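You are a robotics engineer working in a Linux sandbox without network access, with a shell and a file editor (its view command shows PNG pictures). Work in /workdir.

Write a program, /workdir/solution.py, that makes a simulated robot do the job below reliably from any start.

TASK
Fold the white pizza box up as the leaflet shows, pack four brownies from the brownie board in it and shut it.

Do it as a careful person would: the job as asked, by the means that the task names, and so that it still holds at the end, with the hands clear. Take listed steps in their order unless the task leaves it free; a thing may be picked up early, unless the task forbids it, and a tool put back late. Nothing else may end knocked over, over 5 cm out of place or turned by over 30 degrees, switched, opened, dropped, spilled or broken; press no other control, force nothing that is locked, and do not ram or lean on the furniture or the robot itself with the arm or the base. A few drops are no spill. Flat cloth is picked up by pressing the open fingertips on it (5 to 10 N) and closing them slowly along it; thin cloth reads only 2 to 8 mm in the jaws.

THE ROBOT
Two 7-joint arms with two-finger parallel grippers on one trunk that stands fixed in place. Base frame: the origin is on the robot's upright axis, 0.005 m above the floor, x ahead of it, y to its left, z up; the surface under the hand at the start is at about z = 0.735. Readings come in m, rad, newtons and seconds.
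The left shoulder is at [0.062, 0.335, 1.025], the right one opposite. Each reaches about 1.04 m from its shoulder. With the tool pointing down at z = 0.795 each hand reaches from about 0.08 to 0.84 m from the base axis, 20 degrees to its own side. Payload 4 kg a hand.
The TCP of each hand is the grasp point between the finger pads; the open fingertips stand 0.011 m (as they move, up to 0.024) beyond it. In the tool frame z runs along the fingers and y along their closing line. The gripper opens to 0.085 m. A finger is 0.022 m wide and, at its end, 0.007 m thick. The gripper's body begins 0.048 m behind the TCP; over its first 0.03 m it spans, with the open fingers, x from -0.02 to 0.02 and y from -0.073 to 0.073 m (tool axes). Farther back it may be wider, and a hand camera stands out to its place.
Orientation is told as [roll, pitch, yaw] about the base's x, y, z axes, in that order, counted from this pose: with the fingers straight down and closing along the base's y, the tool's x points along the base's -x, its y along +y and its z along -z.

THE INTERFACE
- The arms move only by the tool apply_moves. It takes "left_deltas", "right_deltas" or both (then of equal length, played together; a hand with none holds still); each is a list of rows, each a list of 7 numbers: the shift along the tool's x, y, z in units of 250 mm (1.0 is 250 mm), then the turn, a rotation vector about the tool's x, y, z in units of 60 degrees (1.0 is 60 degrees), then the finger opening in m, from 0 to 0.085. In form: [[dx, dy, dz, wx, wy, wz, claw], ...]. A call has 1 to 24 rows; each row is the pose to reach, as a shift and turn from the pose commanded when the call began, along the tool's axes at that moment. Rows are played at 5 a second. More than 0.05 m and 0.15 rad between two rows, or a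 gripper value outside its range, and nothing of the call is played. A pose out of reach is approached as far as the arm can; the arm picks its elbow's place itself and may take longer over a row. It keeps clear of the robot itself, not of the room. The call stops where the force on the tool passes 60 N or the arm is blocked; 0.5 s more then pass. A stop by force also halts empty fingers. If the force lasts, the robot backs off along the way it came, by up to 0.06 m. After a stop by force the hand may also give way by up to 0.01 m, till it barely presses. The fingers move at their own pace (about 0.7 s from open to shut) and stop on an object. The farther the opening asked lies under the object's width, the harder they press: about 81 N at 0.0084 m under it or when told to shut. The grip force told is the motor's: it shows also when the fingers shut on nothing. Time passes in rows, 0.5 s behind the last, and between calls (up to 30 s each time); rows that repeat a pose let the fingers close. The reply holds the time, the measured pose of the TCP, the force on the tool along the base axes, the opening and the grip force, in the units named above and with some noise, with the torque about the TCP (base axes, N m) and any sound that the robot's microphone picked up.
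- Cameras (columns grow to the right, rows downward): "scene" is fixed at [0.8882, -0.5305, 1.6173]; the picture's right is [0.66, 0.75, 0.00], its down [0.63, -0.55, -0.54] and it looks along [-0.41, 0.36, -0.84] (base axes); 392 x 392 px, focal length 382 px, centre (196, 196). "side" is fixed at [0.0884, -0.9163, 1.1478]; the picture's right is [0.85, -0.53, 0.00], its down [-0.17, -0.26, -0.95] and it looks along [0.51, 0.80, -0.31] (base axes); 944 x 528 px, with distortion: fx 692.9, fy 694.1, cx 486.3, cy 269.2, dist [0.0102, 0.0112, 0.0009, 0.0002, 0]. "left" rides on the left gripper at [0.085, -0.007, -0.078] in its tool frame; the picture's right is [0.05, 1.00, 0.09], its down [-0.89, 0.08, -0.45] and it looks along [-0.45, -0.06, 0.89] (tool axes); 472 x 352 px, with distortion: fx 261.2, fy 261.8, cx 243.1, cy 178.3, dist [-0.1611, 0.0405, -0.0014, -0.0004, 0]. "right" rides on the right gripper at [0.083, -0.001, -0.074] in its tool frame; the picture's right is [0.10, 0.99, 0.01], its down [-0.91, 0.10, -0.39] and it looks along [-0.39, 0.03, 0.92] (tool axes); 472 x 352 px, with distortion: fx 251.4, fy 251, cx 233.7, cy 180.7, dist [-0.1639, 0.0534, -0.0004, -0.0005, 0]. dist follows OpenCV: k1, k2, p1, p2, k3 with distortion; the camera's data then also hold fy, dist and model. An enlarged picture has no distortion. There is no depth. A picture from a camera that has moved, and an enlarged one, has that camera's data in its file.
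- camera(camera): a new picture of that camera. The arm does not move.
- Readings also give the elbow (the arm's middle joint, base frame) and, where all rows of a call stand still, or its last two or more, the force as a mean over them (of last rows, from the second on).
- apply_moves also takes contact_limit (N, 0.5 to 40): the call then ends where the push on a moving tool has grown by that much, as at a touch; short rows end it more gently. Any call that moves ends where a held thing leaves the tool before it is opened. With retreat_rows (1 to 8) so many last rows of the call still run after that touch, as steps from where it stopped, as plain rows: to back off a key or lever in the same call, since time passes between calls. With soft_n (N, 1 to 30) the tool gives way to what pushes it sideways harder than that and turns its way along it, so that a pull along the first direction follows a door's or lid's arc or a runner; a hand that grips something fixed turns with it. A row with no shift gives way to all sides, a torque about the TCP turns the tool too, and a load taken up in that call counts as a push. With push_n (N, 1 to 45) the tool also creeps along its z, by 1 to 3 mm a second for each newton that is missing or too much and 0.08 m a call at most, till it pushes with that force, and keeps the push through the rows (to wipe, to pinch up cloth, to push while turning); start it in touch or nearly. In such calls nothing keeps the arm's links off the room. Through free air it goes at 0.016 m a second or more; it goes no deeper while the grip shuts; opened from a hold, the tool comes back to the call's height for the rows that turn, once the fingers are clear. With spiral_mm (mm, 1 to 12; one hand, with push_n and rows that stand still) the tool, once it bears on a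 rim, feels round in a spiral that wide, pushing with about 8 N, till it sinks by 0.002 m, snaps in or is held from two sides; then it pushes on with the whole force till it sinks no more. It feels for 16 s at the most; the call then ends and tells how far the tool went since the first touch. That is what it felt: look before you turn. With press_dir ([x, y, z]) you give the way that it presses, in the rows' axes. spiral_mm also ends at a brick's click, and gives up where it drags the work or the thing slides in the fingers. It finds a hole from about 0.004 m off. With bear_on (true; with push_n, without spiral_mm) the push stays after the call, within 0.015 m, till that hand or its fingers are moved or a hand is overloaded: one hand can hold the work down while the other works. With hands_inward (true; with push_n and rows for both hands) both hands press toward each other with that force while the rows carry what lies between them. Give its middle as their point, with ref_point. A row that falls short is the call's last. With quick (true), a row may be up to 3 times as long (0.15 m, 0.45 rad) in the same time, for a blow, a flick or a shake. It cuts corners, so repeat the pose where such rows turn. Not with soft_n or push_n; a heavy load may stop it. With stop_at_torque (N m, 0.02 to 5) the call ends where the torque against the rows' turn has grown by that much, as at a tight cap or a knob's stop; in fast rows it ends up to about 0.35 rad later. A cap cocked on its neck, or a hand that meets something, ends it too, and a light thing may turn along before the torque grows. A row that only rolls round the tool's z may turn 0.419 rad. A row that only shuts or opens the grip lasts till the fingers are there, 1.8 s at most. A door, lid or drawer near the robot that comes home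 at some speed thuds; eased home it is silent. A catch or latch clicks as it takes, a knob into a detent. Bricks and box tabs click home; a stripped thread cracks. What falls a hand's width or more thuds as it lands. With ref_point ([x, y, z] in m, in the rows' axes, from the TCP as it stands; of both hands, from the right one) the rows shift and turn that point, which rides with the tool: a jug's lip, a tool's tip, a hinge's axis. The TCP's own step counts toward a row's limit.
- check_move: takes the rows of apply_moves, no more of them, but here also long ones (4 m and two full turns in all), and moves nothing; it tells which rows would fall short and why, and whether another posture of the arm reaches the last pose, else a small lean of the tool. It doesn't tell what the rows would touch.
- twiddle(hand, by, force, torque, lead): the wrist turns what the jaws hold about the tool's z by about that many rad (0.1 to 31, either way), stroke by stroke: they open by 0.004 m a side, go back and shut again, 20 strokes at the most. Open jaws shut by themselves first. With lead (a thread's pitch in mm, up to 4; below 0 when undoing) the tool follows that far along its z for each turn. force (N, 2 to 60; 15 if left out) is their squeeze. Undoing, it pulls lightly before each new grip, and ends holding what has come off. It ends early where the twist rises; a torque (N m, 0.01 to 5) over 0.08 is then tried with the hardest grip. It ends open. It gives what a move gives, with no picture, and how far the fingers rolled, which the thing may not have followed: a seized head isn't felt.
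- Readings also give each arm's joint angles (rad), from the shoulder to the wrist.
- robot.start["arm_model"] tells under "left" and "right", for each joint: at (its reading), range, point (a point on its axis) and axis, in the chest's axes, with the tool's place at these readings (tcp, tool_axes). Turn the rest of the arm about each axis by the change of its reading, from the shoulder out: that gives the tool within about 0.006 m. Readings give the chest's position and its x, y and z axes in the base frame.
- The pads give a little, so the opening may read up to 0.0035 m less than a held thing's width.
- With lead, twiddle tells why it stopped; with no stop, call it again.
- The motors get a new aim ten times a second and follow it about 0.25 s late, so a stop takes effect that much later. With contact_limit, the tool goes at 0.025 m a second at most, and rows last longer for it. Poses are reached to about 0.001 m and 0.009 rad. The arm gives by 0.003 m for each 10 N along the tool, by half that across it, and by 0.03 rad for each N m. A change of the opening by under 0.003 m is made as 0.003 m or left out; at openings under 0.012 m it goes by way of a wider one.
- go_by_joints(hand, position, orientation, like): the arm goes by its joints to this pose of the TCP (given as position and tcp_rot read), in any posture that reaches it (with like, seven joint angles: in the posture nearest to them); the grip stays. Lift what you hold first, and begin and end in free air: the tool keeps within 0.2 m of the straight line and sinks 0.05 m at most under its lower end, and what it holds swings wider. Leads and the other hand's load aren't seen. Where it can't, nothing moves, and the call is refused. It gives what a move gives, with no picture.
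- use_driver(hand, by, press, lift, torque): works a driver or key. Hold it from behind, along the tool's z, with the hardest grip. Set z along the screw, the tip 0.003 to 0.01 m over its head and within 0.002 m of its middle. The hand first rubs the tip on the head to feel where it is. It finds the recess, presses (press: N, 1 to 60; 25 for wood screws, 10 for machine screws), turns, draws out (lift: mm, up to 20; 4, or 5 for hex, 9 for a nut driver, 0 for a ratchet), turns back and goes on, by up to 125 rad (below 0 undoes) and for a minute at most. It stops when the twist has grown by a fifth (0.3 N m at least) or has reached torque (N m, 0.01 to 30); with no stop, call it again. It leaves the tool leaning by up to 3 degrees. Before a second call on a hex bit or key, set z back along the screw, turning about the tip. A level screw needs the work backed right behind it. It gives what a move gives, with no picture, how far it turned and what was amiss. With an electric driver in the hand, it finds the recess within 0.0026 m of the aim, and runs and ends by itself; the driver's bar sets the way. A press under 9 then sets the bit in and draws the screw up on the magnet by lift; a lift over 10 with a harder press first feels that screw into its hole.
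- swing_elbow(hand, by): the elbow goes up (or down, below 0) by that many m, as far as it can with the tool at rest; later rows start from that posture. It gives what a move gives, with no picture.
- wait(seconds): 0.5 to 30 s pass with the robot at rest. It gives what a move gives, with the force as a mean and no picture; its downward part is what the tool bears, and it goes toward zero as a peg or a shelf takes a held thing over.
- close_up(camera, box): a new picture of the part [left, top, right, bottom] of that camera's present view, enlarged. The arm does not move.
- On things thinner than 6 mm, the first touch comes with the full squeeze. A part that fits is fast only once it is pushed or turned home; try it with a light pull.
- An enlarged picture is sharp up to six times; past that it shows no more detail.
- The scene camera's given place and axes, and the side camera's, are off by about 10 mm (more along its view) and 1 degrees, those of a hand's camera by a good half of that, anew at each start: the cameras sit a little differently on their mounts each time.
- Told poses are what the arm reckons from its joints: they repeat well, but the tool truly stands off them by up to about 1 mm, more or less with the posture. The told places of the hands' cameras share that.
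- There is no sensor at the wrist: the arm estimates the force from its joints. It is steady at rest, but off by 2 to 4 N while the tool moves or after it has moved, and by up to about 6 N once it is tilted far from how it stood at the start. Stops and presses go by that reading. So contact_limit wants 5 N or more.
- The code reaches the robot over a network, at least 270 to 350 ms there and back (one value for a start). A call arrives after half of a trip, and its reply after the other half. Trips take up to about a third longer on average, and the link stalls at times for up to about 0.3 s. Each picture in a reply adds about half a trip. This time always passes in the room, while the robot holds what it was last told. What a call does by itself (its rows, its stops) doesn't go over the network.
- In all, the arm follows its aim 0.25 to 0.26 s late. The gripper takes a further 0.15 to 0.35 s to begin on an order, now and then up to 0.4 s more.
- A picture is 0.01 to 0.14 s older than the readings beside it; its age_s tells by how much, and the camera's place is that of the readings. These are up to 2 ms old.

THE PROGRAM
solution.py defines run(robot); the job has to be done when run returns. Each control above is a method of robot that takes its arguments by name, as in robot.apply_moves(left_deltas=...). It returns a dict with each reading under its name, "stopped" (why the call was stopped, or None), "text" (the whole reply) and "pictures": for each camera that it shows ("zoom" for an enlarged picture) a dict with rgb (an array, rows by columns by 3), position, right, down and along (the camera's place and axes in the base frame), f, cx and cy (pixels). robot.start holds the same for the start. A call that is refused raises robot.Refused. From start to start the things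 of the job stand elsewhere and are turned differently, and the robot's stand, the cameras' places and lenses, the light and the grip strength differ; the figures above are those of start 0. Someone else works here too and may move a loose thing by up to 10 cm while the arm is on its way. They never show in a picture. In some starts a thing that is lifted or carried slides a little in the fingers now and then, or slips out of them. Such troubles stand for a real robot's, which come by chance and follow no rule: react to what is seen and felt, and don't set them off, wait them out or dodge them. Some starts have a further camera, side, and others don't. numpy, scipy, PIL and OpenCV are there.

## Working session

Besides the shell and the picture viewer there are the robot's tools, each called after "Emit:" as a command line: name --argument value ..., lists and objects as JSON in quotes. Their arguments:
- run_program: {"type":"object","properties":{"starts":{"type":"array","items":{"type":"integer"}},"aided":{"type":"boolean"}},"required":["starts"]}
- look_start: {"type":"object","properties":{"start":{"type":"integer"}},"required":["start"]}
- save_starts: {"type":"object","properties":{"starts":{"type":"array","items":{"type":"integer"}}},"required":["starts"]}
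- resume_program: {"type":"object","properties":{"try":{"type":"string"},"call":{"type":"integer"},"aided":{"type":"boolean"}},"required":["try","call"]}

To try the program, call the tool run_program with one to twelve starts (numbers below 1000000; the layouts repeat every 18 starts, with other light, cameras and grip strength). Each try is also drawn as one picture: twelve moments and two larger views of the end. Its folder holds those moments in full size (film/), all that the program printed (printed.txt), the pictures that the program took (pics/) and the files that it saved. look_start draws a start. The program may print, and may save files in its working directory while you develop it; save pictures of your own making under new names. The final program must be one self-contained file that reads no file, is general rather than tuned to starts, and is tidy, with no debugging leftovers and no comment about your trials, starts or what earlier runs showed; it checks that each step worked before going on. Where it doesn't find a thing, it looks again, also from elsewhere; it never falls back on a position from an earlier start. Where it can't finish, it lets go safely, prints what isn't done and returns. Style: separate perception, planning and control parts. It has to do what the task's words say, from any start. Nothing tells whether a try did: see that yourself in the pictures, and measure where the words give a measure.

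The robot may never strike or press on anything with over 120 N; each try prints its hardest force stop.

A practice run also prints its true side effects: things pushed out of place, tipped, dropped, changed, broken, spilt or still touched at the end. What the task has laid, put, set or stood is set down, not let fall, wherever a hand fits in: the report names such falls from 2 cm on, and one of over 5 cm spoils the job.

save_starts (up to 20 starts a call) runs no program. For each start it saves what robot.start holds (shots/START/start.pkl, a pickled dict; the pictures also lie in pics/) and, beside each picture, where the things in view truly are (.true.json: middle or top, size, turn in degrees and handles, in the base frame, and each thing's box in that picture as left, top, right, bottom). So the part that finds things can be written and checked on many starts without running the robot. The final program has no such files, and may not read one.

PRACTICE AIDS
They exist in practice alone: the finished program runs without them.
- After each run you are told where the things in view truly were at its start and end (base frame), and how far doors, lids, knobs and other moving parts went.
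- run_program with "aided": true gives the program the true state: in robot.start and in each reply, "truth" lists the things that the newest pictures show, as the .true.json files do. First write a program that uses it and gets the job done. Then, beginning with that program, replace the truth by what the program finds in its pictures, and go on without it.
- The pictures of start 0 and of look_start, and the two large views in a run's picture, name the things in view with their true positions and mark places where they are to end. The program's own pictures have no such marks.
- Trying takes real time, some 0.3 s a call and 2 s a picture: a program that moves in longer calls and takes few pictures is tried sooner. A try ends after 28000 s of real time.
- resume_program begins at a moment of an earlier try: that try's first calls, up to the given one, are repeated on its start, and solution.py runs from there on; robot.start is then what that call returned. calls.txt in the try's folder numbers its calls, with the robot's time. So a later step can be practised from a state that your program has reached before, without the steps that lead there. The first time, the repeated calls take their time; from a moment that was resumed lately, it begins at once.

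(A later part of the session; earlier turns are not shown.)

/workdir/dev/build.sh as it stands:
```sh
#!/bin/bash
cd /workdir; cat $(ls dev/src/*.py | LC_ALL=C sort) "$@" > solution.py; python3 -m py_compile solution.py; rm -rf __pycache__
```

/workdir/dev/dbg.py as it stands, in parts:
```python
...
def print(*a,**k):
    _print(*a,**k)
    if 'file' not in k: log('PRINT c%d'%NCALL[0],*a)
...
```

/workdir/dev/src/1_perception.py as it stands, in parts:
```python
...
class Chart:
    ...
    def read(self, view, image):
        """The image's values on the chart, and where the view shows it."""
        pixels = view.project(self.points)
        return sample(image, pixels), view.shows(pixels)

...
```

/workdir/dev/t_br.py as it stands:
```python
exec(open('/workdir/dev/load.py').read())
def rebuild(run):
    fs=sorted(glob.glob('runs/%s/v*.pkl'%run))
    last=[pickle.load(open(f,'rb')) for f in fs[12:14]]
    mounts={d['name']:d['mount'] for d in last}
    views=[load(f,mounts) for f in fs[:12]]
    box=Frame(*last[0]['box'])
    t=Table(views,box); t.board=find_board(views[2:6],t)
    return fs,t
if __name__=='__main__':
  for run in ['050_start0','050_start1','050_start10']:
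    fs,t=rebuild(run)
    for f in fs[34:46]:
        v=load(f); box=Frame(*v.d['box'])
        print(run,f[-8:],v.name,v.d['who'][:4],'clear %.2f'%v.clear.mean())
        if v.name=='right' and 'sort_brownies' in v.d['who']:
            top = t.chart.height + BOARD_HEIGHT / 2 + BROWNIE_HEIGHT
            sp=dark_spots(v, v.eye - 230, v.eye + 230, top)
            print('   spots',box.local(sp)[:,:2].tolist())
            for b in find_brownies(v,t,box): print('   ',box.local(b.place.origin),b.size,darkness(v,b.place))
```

```bash
cd /workdir; cat dev/src/2b_folds.py
```

```text
# The folds. A flap's frame lies on its crease, with x pointing outward along the flat flap.

def pressing_pose(box, x, y, camera, lean, toward):
    """Shut fingers, their lowest corner on the box's floor."""
    corner = 11 * abs(cosd(camera - toward)) + 7 * abs(sind(camera - toward))
    return box.hand(x, y, CARD + corner * sind(lean), camera, 0, lean, toward)


def side_strokes(box, side, camera):
    """A pad lifts the side wall by its edge, gets under that and folds it far over, so that it springs back upright."""
    flap = box.sub(side * SIDE_X, 0, yaw=outward(side))
    beyond, bite, radius = SIDE + 8, SIDE - 22, 0.7 * SIDE

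    def pad(x, z):
        return flap.hand(x, 0, z + 0.7, camera - outward(side), 60, 6, 0, pad=0)

    over = [pad(radius * cosd(a) + 1.5 * sind(a), 1.5 + radius * sind(a) - 1.5 * cosd(a)) for a in np.linspace(90, 155, 5)]
    return [Stroke([pad(beyond, 70), pad(beyond, 8)]),
            Stroke([pad(beyond, -3), pad(bite, -3), pad(bite, -3)], 5),
            Stroke([pad(bite, 10), pad(bite - 4, 22)], 2),
            Stroke([pad(beyond, 22), pad(beyond, -1), pad(beyond, -1)], 10),
            Stroke([pad(bite + 4, -1), pad(bite, 8), pad(bite - 4, 21)], 4),
            Stroke(over, 9, dwell=6),
            Stroke(over[-2::-1] + [pad(0.5 * SIDE, radius + 5), pad(0.5 * SIDE, 80)], 15)]


def ear_strokes(box, side, end):
    """Shut fingers fold an ear far in, from where it springs back square, or to lean on the front wall."""
    slope, far = 77, 170 if end > 0 else 140

    def behind(angle, up=16):
        thick = 1.5 + 11 * abs(sind(angle)) + 7 * abs(cosd(angle))
        along, inward = 36 * cosd(angle) + thick * sind(angle), 36 * sind(angle) - thick * cosd(angle)
        return box.hand(side * (SIDE_X + up * cosd(slope) - inward * sind(slope)), end * (EAR_Y + along),
                        1.5 + up * sind(slope) + inward * cosd(slope) / 2, 90, 0, 12, outward(side))

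    return [Stroke([behind(-20, 70), behind(-20)]),
            Stroke([behind(a) for a in np.linspace(0, 90, 7)], 10),
            Stroke([behind(a) for a in np.linspace(90, far, 7)] + [behind(far)] * 3, 10),
            Stroke([behind(a) for a in np.linspace(far, 90, 4)] + [behind(90, 80)], 15)]


def upright_strokes(box, side):
    """Pushes a side wall back upright after its ears were folded."""
    flap = box.sub(side * SIDE_X, 0, yaw=outward(side))

    def tips(x, z):
        return flap.hand(x, 0, z, 90 - outward(side))

    return [Stroke([tips(30, 85), tips(30, 30)]), Stroke([tips(7, 30), tips(7, 30), tips(25, 30)], 8),
            Stroke([tips(30, 90)])]


def behind_edge(wall, bend, overlap):
    """Where an upright finger ends that touches the inner wall from behind."""
    (edge_x, edge_z), (x, z) = (on_inner_wall(wall, bend, INNER_WALL - short) for short in (0, overlap))
    return (x, z) if x > edge_x else (edge_x, edge_z - overlap)


def front_lift_strokes(box):
    """A pad lifts the front's free edge and breaks its creases, that of the inner wall the more."""
    flap, length = front_frame(box), WALL + INNER_WALL

    def pad(x, z, lean=7):
        return flap.hand(x, 0, z + 0.7, -90, 50, lean, 0, pad=0)

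    def on_edge(wall, bend, bite, lean):
        x, z = behind_edge(wall, bend, 3.5)
        return pad(x - bite, z, lean)

    way = [(3, 4, 10, 7), (6, 11, 10, 7), (9, 22, 9, 7), (13, 36, 7, 2), (19, 52, 5, -4), (28, 70, 3, -10),
           (34, 82, 3, -12)]
    return [Stroke([pad(length + 8, 90), pad(length + 8, 8)]),
            Stroke([pad(length + 8, -3), pad(length - 10, -3), pad(length - 10, -3)], 5),
            Stroke([pad(length - 11, 15), pad(length - 10, 5), pad(length + 3, 4), pad(length + 3, -1),
                    pad(length - 10, -1)], 4),
            Stroke([on_edge(*stage) for stage in way], 8),
            Stroke([pad(35, 75, -5), pad(80, 75, 0), pad(80, 110, 0)], 20)]


def front_roll_strokes(box, start=(12, 36)):
    """Stands the front up from these angles; then one pad backs it and the other rolls its inner wall over the ears."""
    def inner_pad(x, z, opening=0, lean=0):
        return front_frame(box).hand(x, 0, z, -90, opening, lean, 0, pad=180)

    def shut_behind(wall, bend, gap=-2, overlap=7.5):
        x, z = behind_edge(wall, bend, overlap)
        return inner_pad(x + 7 + gap, z)

    def astride(inner, outer):
        span = np.subtract(outer, inner)
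        return inner_pad(*inner, np.linalg.norm(span), -heading(span))

    if start[1] < 75:
        ready = shut_behind(*start, 16, 12)
        way = [(start[0] + share * (79 - start[0]), bend) for share, bend in ((0.25, 58), (0.45, 74), (0.7, 83), (1, 89))]
        strokes = [Stroke([ready.shifted(55 * UP)] * 4 + [ready], 20),
                   Stroke([shut_behind(*start, -4, 12)] + [shut_behind(*angles) for angles in way], 7),
                   Stroke([inner_pad(-25, 53, opening) for opening in [*range(4, 49, 4), 48]])]
    else:
        # A front that has been rolled and has sprung back already hangs over the ears.
        x, z = WALL * cosd(start[0]) + 13, WALL * sind(start[0])
        ready = astride((x - 38, z + 19), (x, z))
        strokes = [Stroke([ready.shifted(55 * UP)] * 4 + [ready], 15)]
    strokes += [Stroke([astride((-25, 52), (21, 38))], 7),
                Stroke([astride((-25, 52), (11, 38))] * 3 + [astride((-34, 51), (2, 37))], 4),
                Stroke([astride((-34, 42), (3, 35))], 4)]
    # An open fingertip curls if it is dragged, so it keeps to one spot of the card till that is steep.
    for angle, radius in ((15, 27.5), (30, 28), (45, 29), (56, 30), (63, 33), (63, 37)):
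        x, z = -6.5 - radius * cosd(angle) - 1.5 * sind(angle), 42 - radius * sind(angle)
        strokes.append(Stroke([astride((x, z), (4, min(z, 33)))] * 2, 5))
    # Leaning outward lifts the tabs over the floor.
    return strokes + [Stroke([inner_pad(2 - opening, 8, opening, lean)] * 3, 5)
                      for opening, lean in ((25, 0), (22, 1), (18, 3), (14, 5), (10, 7), (6, 0))]


def front_pinch_strokes(box):
    """Takes the standing front between the fingers again."""
    def astride(z, opening):
        return front_frame(box).hand(-3, 0, z, -90, opening)

    return [Stroke([astride(80, 50), astride(8, 50)], 15), Stroke([astride(8, 6)] * 3)]


def front_rock_strokes(box, height):
    """Pulls a little and rocks the squeezing fingers, which walks tabs on that stick on the floor."""
    return [Stroke([front_frame(box).hand(-3, 0, height + 4, -90, 4, lean, 0)] * 2, 5) for lean in (0, 6, 12, 0)]


def along_front(box, z, lean=62, x=-1.5, opening=14):
    """The inner pad on the inner wall, and the hand lying over along the front."""
    return front_frame(box).hand(x, -lean / 3, z, -90, opening, lean, 90, pad=180)


def front_seat_strokes(box):
    """One pad keeps the tabs over their slots, while the palm presses on the top of the front."""
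    return [Stroke([along_front(box, 9, 0, -3)] * 3 + [along_front(box, 17, 31, -3), along_front(box, 25, 62, -3)]),
            Stroke([along_front(box, -3)] * 2, 4)]


def front_release_strokes(box):
    return [Stroke([along_front(box, 25)] * 2 + [along_front(box, 25, 62, -14, 22)] * 3, 10),
            Stroke([along_front(box, 75, 0, -14, 22)], 20)]


def lid_lift_strokes(box, lid=Lid(0, 0, 0, {})):
    """A pad lifts the lid by its edge from how it lies till it stands, and the fingers take hold of it."""
    flap, length = box.sub(0, END_Y, yaw=90), LID + FLAP
    bite = length - 7 - np.clip(0.8 * (lid.flap - 10), 0, 38)

    def pad(x, z, lean=7):
        return flap.hand(x, 0, z + 0.8, -90, 44, lean, 0, pad=0)

    def on_lid(wall, slope, along=bite):
        wall = max(wall, lid.wall)
        return WALL * cosd(wall) + along * cosd(slope), WALL * sind(wall) + along * sind(slope) - 1

    x, z = on_lid(0, lid.slope)
    beyond, below = on_lid(0, lid.slope, length)[0] + 8 + lid.slope / 4, max(z - 9, -3)
    way = [(2, 5), (4, 12), (5, 22), (4, 35), (2, 50), (2, 62), (3, 75), (6, 90, bite - 3)]
    standing = lid_frame(box, max(8, lid.wall), 90)
    return [Stroke([pad(beyond, below + 93), pad(beyond, below + 11)]),
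            Stroke([pad(beyond, below), pad(x, below), pad(x, below)], 5),
            *(Stroke([pad(*on_lid(*stage))], 10 + stage[1] / 10) for stage in way if stage[1] > lid.slope),
            Stroke([pad(*on_lid(8, 90, 132), 4), pad(*on_lid(8, 89, 125), 0)], 20),
            Stroke([standing.hand(0, 1.5 - gap / 2, 125, 0, gap) for gap in (30, 20, 10)]
                   + [standing.hand(0, 0, 125, 0, 1)] * 4)]


def back_wall_strokes(box):
    """Pulls the held lid forward till the back wall stands, and lets both spring back."""
    def holding(wall, slope, opening=1, up=125):
        return lid_frame(box, wall, slope).hand(0, 0, up, 0, opening)

    return [Stroke([holding(25, 90), holding(45, 90), holding(60, 93)], 10),
            Stroke([holding(75, 97), holding(92, 100)], 10),
            Stroke([holding(70, 88), holding(50, 80)] + [holding(50, 80, 40)] * 4, 20),
            Stroke([holding(45, 70, 40), holding(45, 70, 40, 200)], 20)]


LID_AT_REST = (38.5, 72)


def wing_pinch(box, side, angle, opening, up=105):
    wing = lid_frame(box, *LID_AT_REST).sub(side * WING_X, 0, yaw=-side * angle)
    return wing.hand(side * 28, 0, up, 0, opening, 15, outward(side))


def wing_grasp_strokes(box, side):
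    return [Stroke([box.hand(side * 112, 160, 215, 0, 50)] + [wing_pinch(box, side, 0, 50, up) for up in (138, 105)]),
            Stroke([wing_pinch(box, side, 0, 1)] * 2)]


def wing_turn_strokes(box, side):
    """Turns the held wing in as far as the fingers fit, and lets it go."""
    def turning(start, end, count):
        return [wing_pinch(box, side, angle, 1) for angle in np.linspace(start, end, count)]

    return [Stroke(turning(0, 60, 9)), Stroke(turning(60, 125, 9)),
            Stroke(turning(125, 60, 5) + [wing_pinch(box, side, 60, 25)] * 2 + [wing_pinch(box, side, 60, 25, 200)])]


def across_wing(box, side, out, front, up=116, back=1.5, opening=None, lean=25, away=0):
    """One pad behind the lid near a wing's crease, the other by `out` and `front` from it, on the wing."""
    span = np.array([out / cosd(lean), front])
    width = np.linalg.norm(span)
    axes = turn("y", side * lean) @ turn("z", side * np.degrees(np.arctan2(*span)))
    pivot = lid_frame(box, LID_AT_REST[0] + 8, 90).sub(side * (WING_X - 20 + away), back, up, axes=axes)
    return pivot.hand(side * 11, -width / 2, 0, 0, width if opening is None else opening)


def wing_flatten_strokes(box, side):
    """Squeezes a wing flat against the lid, from where it springs back square."""
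    def across(*place, **more):
        return across_wing(box, side, *place, **more)

    def folding(start, end, count):
        return [across(20 + 26 * cosd(a) + 1.5 * sind(a), 1.5 + 26 * sind(a) - 1.5 * cosd(a))
                for a in np.linspace(start, end, count)]

    return [Stroke([across(50, 35, up, 58, lean=0, away=55) for up in (170, 116)]
                   + [across(50, 35, 116, 58), across(50, 35), across(46, 24), across(46, 24)]),
            Stroke(folding(55, 100, 7)), Stroke(folding(100, 140, 6)),
            Stroke([across(0, 14), across(0, 8), across(0, 7, opening=3)])]


def wing_release_strokes(box, side):
    return [Stroke([across_wing(box, side, 0, 7, opening=50), across_wing(box, side, 15, 60, back=45),
                    across_wing(box, side, 15, 60, 190, 60, lean=0, away=10)])]


def flap_pinch(box, share, angle, opening, up=12):
    """On the lid's flap, with the lid laid back by a share of the way that keeps the hand upright."""
    wall, slope = np.array(LID_AT_REST) * (1 - share) + np.array([28, 50]) * share
    return lid_frame(box, wall, slope).sub(-40, 0, LID, axes=turn("x", angle)).hand(0, 0, up, 0, opening)


def flap_grasp_strokes(box):
    return [Stroke([flap_pinch(box, 0, 0, 50, 60), flap_pinch(box, 0, 0, 50)]), Stroke([flap_pinch(box, 0, 0, 1)] * 2)]


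def flap_turn_strokes(box):
    """Creases the flap only so far that its spring later holds the lid shut."""
    return [Stroke([flap_pinch(box, t, 100 * t, 1) for t in np.linspace(0, 1, 11)]),
            Stroke([flap_pinch(box, t, 50 + 50 * t, 1) for t in np.linspace(1, 0, 6)]),
            Stroke([flap_pinch(box, 0, 50, 30)] * 2 + [flap_pinch(box, 0, 50, 30, 60)])]


BERTHS = [(-35, 37), (35, 37), (-35, -23), (35, -23)]
GRIP_HEIGHT, LIFT = 4.0, 10.0


def brownie_pose(place, height, opening):
    """The fingers astride a brownie's place, closing along its x."""
    return place.hand(0, 2, GRIP_HEIGHT + height, 90, opening, 8, -90)


def carrying_way(start, box, berth, obstacles):
    """To above the berth, just high enough over the table and the obstacles, given as blocks with their heights."""
    def lifted(pose):
        tops = [block.place.origin[2] + height - max(beyond_block(block, pose.tips) - 50, 0) for block, height in obstacles]
        return pose.shifted(UP * (max(box.origin[2], *tops) + LIFT + GRIP_HEIGHT - pose.tips[2]))

    goal = brownie_pose(box.sub(*berth), LIFT, start.opening)
    return [lifted(pose) for pose in [start] + divided(start, free_way("right", start, goal), 15)]


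def laying_strokes(box, berth, opening):
    place = box.sub(*berth, CARD)
    return [Stroke([brownie_pose(place, height, opening) for height in (RIM, 12)], 20),
            Stroke([brownie_pose(place, 0.5, opening)], 5)]


def shutting_turns(box):
    """Strokes of both hands in turn: the left backs the back wall and leads the lid, the right tucks its flap in."""
    ajar = 156

    def front(y, z, lean):
        return box.hand(0, y - 7 * cosd(lean), z - 7 * sind(lean), 0, 0, lean, -90)

    def back(y, z, lean):
        return box.hand(0, y + 7 * cosd(lean), z - 7 * sind(lean), 0, 0, lean, 90)

    def astride_hinge(slope, away=0):
        return box.hand(0, 79 + away, 35 + away / 2, 0, 65, 189 - slope, 90, pad=90)

    def on_lid(opening, lean):
        return box.hand(0, 24.5, 70.5, 0, opening, lean, 90, pad=-90)

    def on_flap(slope, bend, gap=1.5):
        angle = slope + bend
        return front(END_Y + 1.5 + LID * cosd(slope) + 24 * cosd(angle) + gap * sind(angle),
                     WALL + 1.5 + LID * sind(slope) + 24 * sind(angle) - gap * cosd(angle), 27)

    return [("left", Stroke([back(250, 220, 0), back(230, 44, 3)])),
            ("right", Stroke([front(-100, 90, 45), front(-100, 32, 50), front(-79, 32, 50)])),
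            # The wall comes up before the lid comes over, or the wings would catch on the ears.
            ("left", Stroke([back(171, 44, 14), back(132, 46, 22), back(110, 48, 28), back(90, 56, 30), back(70, 59, 30)], 8)),
            ("left", Stroke([back(63, 54.5, 22), on_lid(0, 20)], 6)),
            ("left", Stroke([on_lid(opening, 20) for opening in range(5, 86, 5)] + [on_lid(85, 20)] * 2
                            + [on_lid(opening, 33) for opening in (85, 80, 75, 70)] + [astride_hinge(ajar)] * 3)),
            ("right", Stroke([front(-125, 36, 50), front(-125, 115, 30), on_flap(ajar, 48, 20)], 20)),
            ("right", Stroke([on_flap(ajar, bend) for bend in (48, 62, 76, 90, 104, 117)], 4)),
            ("right", Stroke([on_flap(162, 117), on_flap(167, 115)], 4)),
            ("left", Stroke([astride_hinge(174)], 3)),
            ("right", Stroke([front(-75, 58, 30), front(-75, 85, 30), front(-42, 85, 30)], 15)),
            ("right", Stroke([front(-42, 45, 30)], 5)),
            ("left", Stroke([astride_hinge(174, 25)], 15)),
            ("right", Stroke([front(-42, 110, 30), front(-100, 130, 45)]))]
```

```bash
cd /workdir; for f in runs/152_start*/log.txt runs/142_start*/log.txt runs/131_start*/log.txt; do python3 - $f <<'E'
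import sys,re
L=open(sys.argv[1]).read().split('\n')
i=[k for k,l in enumerate(L) if 'see_front' in l]
if i:
    k=i[0]; p=[l for l in L[:k] if ' play r' in l][-1]; q=[l for l in L[k:] if ' play r' in l][0]
    print(sys.argv[1].split('/')[1], p.split(')')[-1], re.search(r'\[.*?\] e\(.*?\)',L[i[1]]).group(0), re.search(r'z\d+ \S+',q).group(0))
E
done; grep -n "INNER_WALL\b" dev/src/0_geometry.py dev/src/1*.py; grep -n -A8 "def on_inner_wall" dev/src/*.py;  grep -n -A22 "def front_angles" dev/src/*.py
```

```text
152_start100  FW=10 WT=34 [15.0, 27.0] e(1.0 -0.6 0.5 -0.4) z7 89.9/71.5/108.7
152_start101  FW=10 WT=34 [15.0, 27.0] e(0.9 0.7 0.1 0.5) z8 89.9/70.6/109.6
152_start102  FW=11 WT=32 [15.0, 28.5] e(-0.1 0.9 0.7 -0.1) z7 89.9/72.2/108.1
152_start103  FW=9 WT=36 [16.5, 22.5] e(-0.0 -1.9 0.2 0.2) z12 90.0/70.3/109.9
152_start104  FW=11 WT=34 [16.5, 22.5] e(-1.8 -0.2 0.5 -0.7) z7 12.5/34.6/0.2
152_start105  FW=10 WT=35 [16.5, 24.0] e(-0.7 -0.2 0.6 0.4) z10 90.0/69.7/110.5
152_start86  FW=10 WT=35 [15.0, 27.0] e(-0.8 -0.1 0.8 0.4) z8 89.9/70.9/109.2
152_start92  FW=10 WT=34 [18.0, 21.0] e(0.1 -0.9 0.8 0.4) z8 89.9/72.1/108.1
152_start96  FW=10 WT=33 [15.0, 27.0] e(-0.2 1.0 0.3 0.5) z8 89.9/70.5/109.6
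152_start97  FW=10 WT=35 [12.0, 33.0] e(0.7 0.4 0.3 0.4) z10 88.6/78.1/89.9
152_start98  FW=10 WT=35 [13.5, 30.0] e(-0.3 -0.0 0.5 0.3) z7 11.4/35.8/0.2
152_start99  FW=11 WT=35 [19.5, 22.5] e(0.6 -0.9 0.1 0.4) z10 89.7/70.1/107.7
142_start84  FW=9 WT=34 [18.0, 21.0] e(0.8 -0.5 1.0 0.4) z8 89.9/72.0/108.3
142_start85  FW=10 WT=35 [13.5, 30.0] e(0.2 0.1 0.1 0.4) z8 89.9/71.4/108.7
142_start86  FW=9 WT=35 [16.5, 25.5] e(-0.7 -0.3 0.8 0.3) z9 89.9/71.8/108.4
142_start87  FW=11 WT=34 [18.0, 22.5] e(1.0 -0.8 0.6 -0.3) z10 88.5/89.9/71.1
142_start88  FW=10 WT=35 [13.5, 30.0] e(-0.3 -0.3 0.0 0.3) z7 89.9/71.4/108.8
142_start89  FW=11 WT=35 [18.0, 21.0] e(1.8 -1.5 0.3 -0.1) z6 89.9/70.6/109.6
142_start90  FW=10 WT=34 [18.0, 21.0] e(-0.2 -0.8 0.3 0.0) z10 89.1/73.1/98.9
142_start91  FW=11 WT=33 [15.0, 27.0] e(0.4 -0.7 0.3 -0.3) z8 89.8/72.6/107.7
142_start92  FW=10 WT=35 [16.5, 25.5] e(0.9 0.0 0.8 -0.2) z7 89.8/72.7/107.5
142_start93  FW=11 WT=33 [16.5, 25.5] e(-0.8 -1.2 -0.1 -0.5) z12 88.9/73.9/96.9
142_start94  FW=10 WT=35 [52.5, 0.0] e(0.9 1.3 0.2 -0.2) z8 10.0/35.0/0.1
142_start95  FW=13 WT=30 [19.5, 22.5] e(-0.5 0.5 0.9 0.3) z7 89.9/71.7/108.6
131_start72  FW=10 WT=34 [12.0, 31.5] e(0.3 0.3 0.6 0.4) z6 89.9/71.3/108.9
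131_start73  FW=11 WT=33 [13.5, 30.0] e(-0.8 0.0 0.4 0.3) z10 89.9/72.0/108.2
131_start74  FW=11 WT=33 [18.0, 24.0] e(0.2 0.9 0.5 0.1) z10 89.1/72.1/100.6
131_start75  FW=10 WT=34 [15.0, 28.5] e(-0.9 0.3 0.3 -0.5) z10 89.9/70.8/109.3
131_start76  FW=11 WT=33 [15.0, 28.5] e(0.3 0.2 0.1 0.1) z8 89.9/70.8/109.4
131_start77  FW=10 WT=34 [15.0, 27.0] e(0.6 0.4 0.9 -0.1) z11 88.8/74.8/95.6
131_start78  FW=10 WT=34 [13.5, 30.0] e(-0.1 0.9 0.6 -0.6) z6 89.9/72.2/108.1
131_start79  FW=10 WT=36 [15.0, 27.0] e(0.6 -1.4 0.4 -0.5) z10 88.5/91.4/68.8
131_start80  FW=11 WT=33 [19.5, 19.5] e(-0.1 -1.1 0.5 0.3) z8 89.9/71.3/108.8
131_start81  FW=12 WT=32 [16.5, 25.5] e(1.5 -0.3 -0.7 -0.3) z8 90.0/69.9/110.2
131_start82  FW=11 WT=34 [18.0, 22.5] e(0.8 -1.4 0.6 -0.5) z9 89.9/70.9/109.2
131_start83  FW=10 WT=34 [15.0, 27.0] e(0.2 0.3 0.6 -0.3) z9 88.4/81.5/84.2
dev/src/0_geometry.py:130:SIDE, WALL, INNER_WALL, LID, FLAP = 43.5, 43.0, 47.5, 141.8, 35.7
dev/src/1_perception.py:285:    lines = [(spot(-28, INNER_WALL), spot(28, INNER_WALL), spot(0, 35))]
dev/src/1_perception.py:287:        lines += [(spot(33 * side, INNER_WALL + 3), spot(61 * side, INNER_WALL + 3), spot(47 * side, 35)),
dev/src/0_geometry.py:154:def on_inner_wall(wall, bend, along, back=1.5):
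dev/src/0_geometry.py-155-    """A point on the inner wall's back, with the front wall at one angle and the inner wall bent by another."""
dev/src/0_geometry.py-156-    angle = wall + bend
dev/src/0_geometry.py-157-    return (WALL * cosd(wall) + along * cosd(angle) + back * sind(angle),
dev/src/0_geometry.py-158-            1.5 + WALL * sind(wall) + along * sind(angle) - back * cosd(angle))
dev/src/0_geometry.py-159-
dev/src/0_geometry.py-160-
dev/src/0_geometry.py-161-def lid_frame(box, wall, slope):
dev/src/0_geometry.py-162-    """On the lid's crease, with z up the lid and y out of its back; both angles count from lying flat."""
dev/src/1_perception.py:277:def front_angles(views, box):
dev/src/1_perception.py-278-    """The angles of the front wall and of its inner wall at which their cut edges show best."""
dev/src/1_perception.py-279-    wall, bend = np.mgrid[0:57:1.5, 0:112:1.5].reshape(2, -1)
dev/src/1_perception.py-280-
dev/src/1_perception.py-281-    def spot(y, along, share=1.0):
dev/src/1_perception.py-282-        x, z = on_inner_wall(wall, bend, along, -1.5)
dev/src/1_perception.py-283-        return front_frame(box).at(np.column_stack([share * x, np.full(len(x), y), share * z]))
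dev/src/1_perception.py-284-
dev/src/1_perception.py-285-    lines = [(spot(-28, INNER_WALL), spot(28, INNER_WALL), spot(0, 35))]
dev/src/1_perception.py-286-    for side in BOTH:
dev/src/1_perception.py-287-        lines += [(spot(33 * side, INNER_WALL + 3), spot(61 * side, INNER_WALL + 3), spot(47 * side, 35)),
dev/src/1_perception.py-288-                  (spot(81 * side, 44), spot(84 * side, 12), spot(70 * side, 28)),
dev/src/1_perception.py-289-                  (spot(85 * side, 0), spot(85 * side, 0, 0.3), spot(70 * side, 0, 0.6))]
dev/src/1_perception.py-290-    best = sum(cut_clarity(view, *line) for view in views for line in lines).argmax()
dev/src/1_perception.py-291-    return wall[best], bend[best]
dev/src/1_perception.py-292-
dev/src/1_perception.py-293-
dev/src/1_perception.py-294-def ear_contrast(views, box, side, end):
dev/src/1_perception.py-295-    """How clearly an ear's cut edge shows anywhere about square to its standing side wall."""
dev/src/1_perception.py-296-    walls = [box.sub(side * SIDE_X, end * EAR_Y, 1.5, axes=turn("y", side * lean)) for lean in range(-1, 15, 3)]
dev/src/1_perception.py-297-    return max(edge_contrast(view, wall.sub(0, 0, yaw=side * end * angle), [(0, end * 14, 41), (0, end * 33, 41)])
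dev/src/1_perception.py-298-               for view, wall, angle in itertools.product(views, walls, range(63, 112, 3)))
dev/src/1_perception.py-299-
```

```bash
cd /workdir; sed -n 145,168p runs/152_start98/calls.txt | cut -c1-260; cat dev/resume.py
```

```text
145 337.2 s camera
146 338.8 s apply_moves
147 340.4 s apply_moves
148 341.9 s apply_moves
149 344.5 s apply_moves
150 349.7 s apply_moves
151 353.1 s apply_moves
152 355.4 s apply_moves
153 357.5 s apply_moves
154 358.9 s apply_moves
155 360.1 s apply_moves
156 361.5 s apply_moves
157 362.9 s apply_moves
158 364.2 s apply_moves
159 365.9 s apply_moves
160 367.7 s apply_moves
161 369.1 s apply_moves
162 370.6 s apply_moves
163 372.0 s apply_moves
164 373.4 s apply_moves
165 374.9 s apply_moves
166 376.8 s apply_moves
167 378.2 s apply_moves
168 380.5 s apply_moves
# usage: resume.py RUN:VIEW:CALL[,RUN:VIEW:CALL] 'statements' [more pairs]   (box = fit of views VIEW-2, VIEW-1)
import sys,base64,zlib,subprocess
__name__='x'
exec(open('/workdir/dev/t_br.py').read())
L=lambda a:np.asarray(a).tolist()
states=[];codes=[]
for specs,code in zip(sys.argv[1::2],sys.argv[2::2]):
  for spec in specs.split(','):
    run,k,call=spec.split(':'); run=run.replace('_','_start'); k=int(k)
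    cache='/tmp/st_%s_%d.pkl'%(run,k)
    if os.path.exists(cache): st=pickle.load(open(cache,'rb'))
    else:
        fs,t=rebuild(run)
        vs=[load(f) for f in fs[k-2:k]]
        d=pickle.load(open(fs[k],'rb')) if k<len(fs) else None
        keys=vs[0].d.get('marks')
        allm={**FLAT_PARTS,**TRAY_PARTS}
        box=Frame(*d['box']) if d and not any('slide' in w for w in d['who']) else fit_shape(vs,edges(*[allm[x] for x in keys]),Frame(*vs[0].d['box']),(12,6,3))[0]
        st=dict(mounts={v.name:L(v.mount) for v in vs},box=(L(box.origin),float(box.yaw)),keys=keys,h=float(t.chart.height),edges=[(L(e.origin),float(e.yaw)) for e in t.edges],
            board=(L(t.board.place.origin),float(t.board.place.yaw),float(t.board.size)),stand=base64.b64encode(zlib.compress(np.packbits(t.to_stand==0).tobytes())).decode())
        pickle.dump(st,open(cache,'wb'))
    st['time']=[float(l.split()[1]) for l in open('runs/%s/calls.txt'%run) if l.split()[0]==call][0]; st['code']=len(codes); st['name']=spec
    states.append(st)
  codes.append('def code%d(j,A):\n'%len(codes)+'\n'.join('    '+l for l in code.split('\n'))+'\n')
open('/tmp/resume_part.py','w').write('''
import base64,zlib
STS=%r
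def restored(robot,ST):
    j=JOB[0]=Job(Counted(robot))
    for n,m in ST['mounts'].items(): j.arms.mounts[n][:]=m
    j.box=Frame(*ST['box']); allm={**FLAT_PARTS,**TRAY_PARTS}; j.marks={k:allm[k] for k in ST['keys']}
    if 'lid' not in j.marks: j.headroom['left']=225
    t=j.table=Table.__new__(Table); t.chart=Chart((100, -700), (1100, 800),ST['h'],5.0); t.edges=[Frame(*e) for e in ST['edges']]
    t.board=Block(Frame(*ST['board'][:2]),ST['board'][2]); sh=t.chart.points.shape[:2]
    m=np.unpackbits(np.frombuffer(zlib.decompress(base64.b64decode(ST['stand'])),np.uint8))[:sh[0]*sh[1]].reshape(sh)
    t.to_stand=5*ndimage.distance_transform_edt(m==0)
    return j
%s
def run(robot):
    ST=min(STS,key=lambda s:abs(s['time']-robot.start['time']))
    j=restored(robot,ST); log(ST['name'])
    try: globals()['code%%d'%%ST['code']](j,j.arms)
    except Exception as e:
        print('FAILED',e); log(traceback.format_exc()[-600:])
    log('END',' '.join('%%s=%%d'%%kv for kv in sorted(SEEN.items())))
'''%(states,''.join(codes)))
subprocess.run(['dev/build.sh','dev/dbg.py','/tmp/resume_part.py'])
print([(s['name'],s['time']) for s in states])
```

```bash
cd /workdir; python3 dev/resume.py 152_98:40:148 '
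S=front_roll_strokes(j.box,(13.5,30))
A.play("right",S[:1]); _print(front(j))
for p in divided(A.commanded["right"],S[1].poses,7):
    A.move(7,right=[p]); _print(front(j))
A.look("left")
'
```

```text
[('152_98:40:148', 341.9)]
```

Emit:
resume_program --try "152_start98" --call 148 --aided true

```text
start 98: the program ran to its end; ended at 369 s after 24 calls; force stops 0; side effects: treat box is still touched; picture: runs/153_start98/film.png
truly, at the start (base frame, m): white pizza box middle [0.531, 0.191, 0.741], turned -100.0 degrees; brownie middle [0.425, -0.118, 0.764], turned -172.0 degrees; white pizza box inside top [0.533, 0.191, 0.742], turned -100.0 degrees; brownie middle [0.493, -0.177, 0.764], turned -79.0 degrees; brownie middle [0.35, -0.161, 0.764], turned -179.0 degrees; brownie middle [0.416, -0.237, 0.764], turned -153.0 degrees; white pizza box right side middle [0.512, 0.084, 0.741], turned to 0.0 degrees (shut 90.0, open 0.0); white pizza box front wall middle [0.434, 0.208, 0.741], turned to -0.0 degrees (shut 90.0, open 0.0); white pizza box back wall middle [0.628, 0.174, 0.741], turned to -0.0 degrees (shut 90.0, open 0.0); white pizza box wall top middle [0.41, 0.212, 0.741], turned to -0.0 degrees (shut 90.0, open 0.0); white pizza box right front ear middle [0.414, 0.102, 0.741], turned to -0.0 degrees (shut 90.0, open 0.0); white pizza box right back ear middle [0.609, 0.068, 0.741], turned to 0.0 degrees (shut 90.0, open 0.0); white pizza box left side middle [0.55, 0.298, 0.741], turned to 0.0 degrees (shut 90.0, open 0.0); white pizza box inner wall middle [0.386, 0.216, 0.741], turned to 0.0 degrees (shut 90.0, open 0.0); white pizza box left front ear middle [0.451, 0.315, 0.741], turned to -0.0 degrees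 (shut 90.0, open 0.0); white pizza box left back ear middle [0.646, 0.28, 0.741], turned to 0.0 degrees (shut 90.0, open 0.0)
truly, at the end (base frame, m): white pizza box middle [0.52, 0.176, 0.741], turned -94.0 degrees; brownie middle [0.425, -0.118, 0.764], turned -172.0 degrees; white pizza box inside top [0.522, 0.176, 0.742], turned -94.0 degrees; brownie middle [0.493, -0.177, 0.764], turned -79.0 degrees; brownie middle [0.35, -0.161, 0.764], turned -179.0 degrees; brownie middle [0.416, -0.237, 0.764], turned -153.0 degrees; white pizza box back wall middle [0.618, 0.168, 0.741], turned to 0.0 degrees (shut 90.0, open 0.0); white pizza box left back ear middle [0.597, 0.236, 0.766], turned to 92.3 degrees (shut 90.0, open 0.0); white pizza box right back ear middle [0.587, 0.104, 0.766], turned to 92.8 degrees (shut 90.0, open 0.0); white pizza box front wall middle [0.423, 0.183, 0.745], turned to 11.5 degrees (shut 90.0, open 0.0); white pizza box right front ear middle [0.436, 0.118, 0.767], turned to 75.7 degrees (shut 90.0, open 0.0); white pizza box left front ear middle [0.445, 0.246, 0.766], turned to 75.0 degrees (shut 90.0, open 0.0); white pizza box wall top middle [0.4, 0.185, 0.752], turned to 35.8 degrees (shut 90.0, open 0.0); white pizza box left side middle [0.527, 0.266, 0.762], turned to 80.4 degrees (shut 90.0, open 0.0); white pizza box inner wall middle [0.383, 0.186, 0.77], turned to 0.3 degrees (shut 90.0, open 0.0); white pizza box right side middle [0.514, 0.086, 0.762], turned to 80.2 degrees (shut 90.0, open 0.0)
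truly, parts that move: white pizza box right side turns from 90 (shut) to 0 (open) degrees: 0 at the start, 0 to 136.4 on the way, 80.2 at the end; white pizza box front wall turns from 90 (shut) to 0 (open) degrees: -0 at the start, -0 to 31.7 on the way, 11.5 at the end; white pizza box back wall turns from 90 (shut) to 0 (open) degrees: -0 at the start, -0 to -0 on the way, 0 at the end; white pizza box wall top turns from 90 (shut) to 0 (open) degrees: -0 at the start, -0 to 74.5 on the way, 35.8 at the end; white pizza box right front ear turns from 90 (shut) to 0 (open) degrees: -0 at the start, -4.3 to 142.6 on the way, 75.7 at the end; white pizza box right back ear turns from 90 (shut) to 0 (open) degrees: 0 at the start, -4.2 to 172 on the way, 92.8 at the end; white pizza box left side turns from 90 (shut) to 0 (open) degrees: 0 at the start, 0 to 136.6 on the way, 80.4 at the end; white pizza box inner wall turns from 90 (shut) to 0 (open) degrees: 0 at the start, -0.1 to 12.3 on the way, 0.3 at the end
c1 in(101 31) out(101 31) F(0,-1) g69 FW10 WT36 IW0 E76 e(-0.3 -0.0 0.5 0.3)
c2 in(94 32) out(94 32) F(1,0) g68 FW10 WT36 IW0 E76 e(-0.3 -0.0 0.5 0.3)
c3 in(88 32) out(88 32) F(3,0) g69 FW9 WT37 IW1 E76 e(-0.3 -0.0 0.5 0.3)
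c4 in(83 33) out(83 33) F(5,3) g68 FW4 WT49 IW4 E76 e(-0.3 -0.0 0.5 0.3)
c5 in(77 37) out(77 37) F(5,2) g68 FW5 WT56 IW5 E76 e(-0.3 -0.0 0.5 0.3)
c6 in(71 41) out(71 41) F(4,1) g68 FW8 WT59 IW6 E76 e(-0.3 -0.0 0.5 0.3)
c7 in(66 45) out(66 45) F(3,0) g68 FW11 WT61 IW6 E76 e(-0.3 -0.0 0.5 0.3)
c8 in(61 50) out(61 50) F(3,1) g68 FW16 WT62 IW6 E76 e(-0.3 -0.0 0.5 0.3)
c9 in(55 54) out(55 54) F(2,0) g68 FW21 WT62 IW6 E76 e(-0.3 -0.0 0.5 0.3)
c10 in(51 58) out(51 58) F(3,1) g68 FW25 WT61 IW6 E76 e(-0.3 -0.0 0.5 0.3)
c11 in(46 63) out(46 63) F(2,0) g69 FW28 WT62 IW6 E76 e(-0.3 -0.0 0.5 0.3)
c12 in(39 63) out(39 63) F(1,0) g69 FW12 WT36 IW0 E76 e(-0.3 -0.0 0.5 0.3)
c13 in(33 64) out(33 64) F(0,1) g68 FW12 WT36 IW0 E76 e(-0.3 -0.0 0.5 0.3)
c14 in(26 66) out(26 66) F(1,0) g69 FW12 WT36 IW0 E76 e(-0.3 -0.0 0.5 0.3)
c15 in(20 67) out(20 67) F(0,0) g68 FW12 WT36 IW0 E76 e(-0.3 -0.0 0.5 0.3)
c16 in(14 66) out(14 66) F(0,1) g68 FW12 WT36 IW0 E76 e(-0.3 -0.0 0.5 0.3)
c17 in(7 65) out(7 65) F(0,0) g68 FW12 WT36 IW0 E76 e(-0.3 -0.0 0.5 0.3)
c18 in(1 64) out(1 64) F(0,-1) g69 FW12 WT36 IW0 E76 e(-0.3 -0.0 0.5 0.3)
c19 in(-5 63) out(-5 63) F(0,0) g68 FW12 WT36 IW0 E76 e(-0.3 -0.0 0.5 0.3)
c20 in(-10 61) out(-10 61) F(1,0) g69 FW12 WT36 IW0 E76 e(-0.3 -0.0 0.5 0.3)
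c21 in(-15 57) out(-15 57) F(0,0) g68 FW12 WT36 IW0 E76 e(-0.3 -0.0 0.5 0.3)
c22 in(-21 55) out(-21 55) F(0,0) g68 FW12 WT36 IW0 E76 e(-0.3 -0.0 0.5 0.3)
c23 in(-26 53) out(-26 53) F(1,0) g68 FW12 WT36 IW0 E76 e(-0.3 -0.0 0.5 0.3)
```

```bash
cd /workdir; for f in runs/152_start*/log.txt runs/142_start*/log.txt runs/131_start*/log.txt; do python3 - $f <<'E'
import sys,re
L=open(sys.argv[1]).read().split('\n')
o=[]
for k,l in enumerate(L):
    m=re.search(r'^(c\d+).* z(1[5-9]|2\d) (\S+) (tab\(.*?\)) w\S+ (F\(.*?\)).*(e\(.*?\))',l)
    if m:
        c=int(m.group(1)[1:]); cl=[int(re.search(r'c(\d+)',x).group(1))-c for x in L[k-2:k+4] if x.startswith('  !') for _ in range(x.count('click'))]
        nx=[x for x in L[k+1:] if ' play r' in x][0]
        o.append(' '.join(m.groups()[1:])+' '+str(cl)+' -> '+re.search(r'tab\(.*?\)',nx).group(0))
print(sys.argv[1].split('/')[1][4:],*o)
E
done
```

```text
start100 18 90.6/90.2/88.9 tab(-7.18 0.51) F(-2,38) e(0.0 -0.7 0.5 -0.4) [0, 0] -> tab(-7.20 0.76)
start101 18 90.6/90.7/88.3 tab(-7.26 0.45) F(-1,37) e(0.2 -2.4 0.1 -1.5) [0, 0] -> tab(-7.28 0.75)
start102 19 89.7/90.2/88.9 tab(-7.19 0.62) F(1,36) e(0.1 -1.1 -0.3 -0.1) [0, 0] -> tab(-7.27 0.81)
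start103 20 89.7/90.6/89.3 tab(-6.58 0.57) F(-3,41) e(-0.1 -0.9 0.2 0.2) [-1, -1] -> tab(-7.20 0.70)
start104 21 89.7/69.9/108.4 tab(-7.40 2.89) F(-2,40) e(-1.6 0.0 0.5 -0.7) [] -> tab(-7.62 2.92) 21 89.7/69.9/108.3 tab(-7.48 2.89) F(-4,40) e(-1.7 0.0 0.5 -0.7) [] -> tab(-7.70 2.92)
start105 19 89.7/90.6/88.8 tab(-6.96 0.57) F(0,41) e(-0.7 -0.2 0.6 0.4) [0, 0] -> tab(-7.20 0.68)
start86 19 89.6/91.4/89.0 tab(-6.20 0.49) F(1,41) e(-0.8 -0.1 0.8 -0.6) [-1, -1] -> tab(-7.20 0.66)
start92 21 89.4/90.8/89.8 tab(-6.05 0.57) F(-3,35) e(1.3 -1.6 0.8 -0.6) [0, 0] -> tab(-7.28 0.77)
start96 19 89.4/91.4/89.1 tab(-6.13 0.51) F(2,37) e(-1.1 -1.0 0.3 -1.5) [0, 0] -> tab(-7.20 0.70)
start97 18 89.4/94.4/85.2 tab(-6.80 0.17) F(-1,42) e(0.7 0.4 0.3 0.4) [-1, -1] -> tab(-7.19 0.34)
start98
start99 20 89.7/90.0/89.1 tab(-7.19 0.64) F(-4,35) e(1.1 -2.8 0.1 -0.6) [0, 0] -> tab(-7.20 0.85)
start84 19 89.4/91.3/88.4 tab(-6.74 0.52) F(-2,39) e(-0.2 -0.6 0.0 -0.6) [-1, -1] -> tab(-7.28 0.68)
start85 19 89.5/92.2/88.3 tab(-6.12 0.41) F(-1,46) e(0.3 -0.9 0.1 -0.6) [-1, -1] -> tab(-7.20 0.57)
start86 19 89.6/91.1/88.7 tab(-6.66 0.52) F(1,39) e(-0.8 0.7 0.8 0.3) [-1, -1] -> tab(-7.28 0.67)
start87 15 89.8/73.2/107.1 tab(-5.99 2.50) F(0,-4) e(2.0 -0.7 0.6 -0.3) [2, 2] -> tab(-7.27 0.60) 19 89.8/90.3/88.7 tab(-7.27 0.60) F(-1,36) e(2.0 -0.7 0.6 -0.3) [0, 0] -> tab(-7.20 0.81)
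start88 19 89.7/90.5/89.2 tab(-6.73 0.58) F(-5,39) e(-1.3 -0.4 0.0 0.3) [0, 0] -> tab(-7.20 0.75)
start89 20 89.7/89.6/89.5 tab(-7.19 0.69) F(0,35) e(1.7 0.5 0.3 -0.1) [0, 0] -> tab(-7.27 0.90)
start90 19 89.7/90.2/89.5 tab(-6.73 0.61) F(0,38) e(-0.2 -0.8 0.3 0.0) [0, 0] -> tab(-7.27 0.82)
start91 19 89.6/90.8/88.3 tab(-7.20 0.56) F(-1,36) e(-0.6 -1.8 0.3 -0.3) [0, 0] -> tab(-7.28 0.73)
start92 21 89.4/91.7/88.9 tab(-6.05 0.47) F(-4,40) e(-1.8 -1.7 0.8 -1.2) [-1, -1] -> tab(-7.28 0.66)
start93 19 89.8/90.2/89.3 tab(-6.89 0.60) F(0,38) e(0.2 -1.1 -0.1 -0.5) [0, 0] -> tab(-7.27 0.80)
start94 19 89.7/90.7/88.3 tab(-7.27 0.57) F(0,36) e(2.1 -0.3 0.2 -0.1) [0, 0] -> tab(-7.28 0.77)
start95 19 89.6/90.6/88.7 tab(-7.04 0.58) F(-2,41) e(-0.5 -0.5 0.9 0.3) [0, 0] -> tab(-7.20 0.74)
start72
start73
start74
start75
start76
start77
start78
start79
start80
start81
start82
start83
```

```bash
cd /workdir; python3 dev/resume.py 152_104:55:272 '
A.commanded["right"]=A.wanted["right"]=A.commanded["right"].opened(4)
_print(tab(j), A.force("left"))
S=front_seat_strokes(j.box)
for p in S[0].poses[2:]:
    A.move(40,right=[p]*3); _print(tab(j), ints(front_frame(j.box).local(A.pose("right").tips)),err())
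for z in (21,17,13,9,5,1,-3,-8,-13):
    A.move(4,right=[along_front(j.box,z)]*2); _print(z,tab(j), ints(front_frame(j.box).local(A.pose("right").tips)),err())
A.look("left"); A.look("right")
'
```

```text
[('152_104:55:272', 589.6)]
```

Emit:
resume_program --try "152_start104" --call 272 --aided true

```text
start 104: the program ran to its end; ended at 609 s after 14 calls; force stops 0; side effects: treat box is still touched; treat box roll is still touched; picture: runs/154_start104/film.png
truly, at the start (base frame, m): white pizza box middle [0.524, 0.273, 0.749], turned -51.0 degrees; brownie middle [0.468, -0.218, 0.772], turned -157.0 degrees; white pizza box inside top [0.525, 0.274, 0.75], turned -51.0 degrees; brownie middle [0.396, -0.164, 0.772], turned -39.0 degrees; brownie middle [0.526, -0.166, 0.772], turned 129.0 degrees; brownie middle [0.459, -0.117, 0.772], turned -142.0 degrees; brownie board middle [0.474, -0.17, 0.753], turned 139.0 degrees; white pizza box front wall middle [0.447, 0.211, 0.749], turned to -0.0 degrees (shut 90.0, open 0.0); white pizza box wall top middle [0.428, 0.195, 0.749], turned to -0.0 degrees (shut 90.0, open 0.0); white pizza box inner wall middle [0.409, 0.18, 0.749], turned to 0.0 degrees (shut 90.0, open 0.0); white pizza box right front ear middle [0.514, 0.126, 0.749], turned to -0.0 degrees (shut 90.0, open 0.0); white pizza box right side middle [0.592, 0.189, 0.749], turned to 0.0 degrees (shut 90.0, open 0.0); box leaflet middle [0.751, -0.288, 0.88], turned -101.0 degrees; white pizza box left front ear middle [0.378, 0.293, 0.749], turned to -0.0 degrees (shut 90.0, open 0.0); white pizza box left side middle [0.456, 0.357, 0.749], turned to 0.0 degrees (shut 90.0, open 0.0); white pizza box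 back wall middle [0.6, 0.334, 0.749], turned to -0.0 degrees (shut 90.0, open 0.0)
truly, at the end (base frame, m): white pizza box middle [0.46, 0.211, 0.749], turned -95.0 degrees; brownie middle [0.468, -0.218, 0.772], turned -157.0 degrees; white pizza box inside top [0.461, 0.211, 0.75], turned -95.0 degrees; brownie middle [0.396, -0.164, 0.772], turned -39.0 degrees; brownie middle [0.526, -0.166, 0.772], turned 129.0 degrees; brownie middle [0.459, -0.117, 0.772], turned -142.0 degrees; white pizza box inner wall middle [0.39, 0.217, 0.773], turned to 108.0 degrees (shut 90.0, open 0.0); white pizza box front wall middle [0.383, 0.217, 0.77], turned to 89.7 degrees (shut 90.0, open 0.0); white pizza box wall top middle [0.386, 0.217, 0.793], turned to 70.1 degrees (shut 90.0, open 0.0); white pizza box right front ear middle [0.381, 0.157, 0.771], turned to 89.6 degrees (shut 90.0, open 0.0); white pizza box back wall middle [0.557, 0.203, 0.749], turned to 0.0 degrees (shut 90.0, open 0.0); white pizza box left back ear middle [0.537, 0.268, 0.771], turned to 92.8 degrees (shut 90.0, open 0.0); white pizza box left front ear middle [0.391, 0.277, 0.771], turned to 89.6 degrees (shut 90.0, open 0.0); white pizza box right back ear middle [0.526, 0.142, 0.771], turned to 92.8 degrees (shut 90.0, open 0.0); white pizza box left side middle [0.467, 0.298, 0.77], turned to 88.1 degrees (shut 90.0, open 0.0); white pizza box right side middle [0.452, 0.124, 0.77], turned to 88.1 degrees (shut 90.0, open 0.0)
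truly, parts that move: white pizza box front wall turns from 90 (shut) to 0 (open) degrees: -0 at the start, -0 to 91.5 on the way, 89.7 at the end; white pizza box wall top turns from 90 (shut) to 0 (open) degrees: -0 at the start, -0 to 88.8 on the way, 70.1 at the end; white pizza box inner wall turns from 90 (shut) to 0 (open) degrees: 0 at the start, -0.1 to 110 on the way, 108 at the end; white pizza box right front ear turns from 90 (shut) to 0 (open) degrees: -0 at the start, -10.9 to 143.6 on the way, 89.6 at the end; white pizza box right side turns from 90 (shut) to 0 (open) degrees: 0 at the start, 0 to 139.5 on the way, 88.1 at the end; white pizza box left front ear turns from 90 (shut) to 0 (open) degrees: -0 at the start, -12.5 to 143.7 on the way, 89.6 at the end; white pizza box left side turns from 90 (shut) to 0 (open) degrees: 0 at the start, 0 to 140.3 on the way, 88.1 at the end; white pizza box back wall turns from 90 (shut) to 0 (open) degrees: -0 at the start, -0.1 to -0 on the way, 0 at the end
90.1/70.1/110.0 tab(-6.04 2.80) w9.2 F(3,-4)  [ 0.3 -0.2 37.7]
89.8/69.6/108.6 tab(-7.47 2.91) w14.5 F(-3,3)  0,0,12 
89.8/69.6/108.6 tab(-7.47 2.91) w14.5 F(-5,0)  1,-10,19 
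89.8/69.6/108.6 tab(-7.47 2.91) w14.5 F(-5,3)  1,-21,28 
21 89.8/69.6/108.6 tab(-7.47 2.91) w14.5 F(-7,5)  1,-21,25 
17 89.8/69.6/108.6 tab(-7.47 2.91) w14.5 F(-7,10)  1,-21,24 
13 89.8/69.7/108.6 tab(-7.39 2.90) w14.5 F(-6,15)  1,-21,23 
9 89.8/69.7/108.5 tab(-7.47 2.90) w14.5 F(-6,22)  1,-21,23 
5 89.8/69.8/108.5 tab(-7.40 2.89) w14.5 F(-5,28)  1,-21,22 
1 89.8/69.8/108.4 tab(-7.47 2.89) w14.5 F(-4,34)  1,-21,22 
-3 89.8/69.9/108.3 tab(-7.48 2.88) w13.9 F(-3,40)  1,-21,22 
-8 89.7/70.0/108.2 tab(-7.48 2.88) w13.9 F(-2,48)  1,-21,21 
-13 89.7/70.1/108.0 tab(-7.56 2.88) w13.9 F(0,56)  1,-21,21
```

```bash
cd /workdir; python3 dev/resume.py 152_104:55:272 '
j.box0=j.box
A.commanded["right"]=A.wanted["right"]=front_rock_strokes(j.box,10)[-1].poses[0]
def show(n): _print(n,tab(j), ints(front_frame(j.box).local(A.pose("right").tips)),"g%d"%A.reply["right_grip_force"])
show(0)
A.play("right",front_seat_strokes(j.box)); show("seat")
A.move(4,right=[along_front(j.box,-3,62,-5,4)]*4); show("pinch")
A.move(4,right=[along_front(j.box,-3)]*4); show("open")
for z in (-8,-13):
    A.move(4,right=[along_front(j.box,z)]*2); show(z)
A.play("right", front_release_strokes(j.box)); show("rel")
'
```

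```text
[('152_104:55:272', 589.6)]
```

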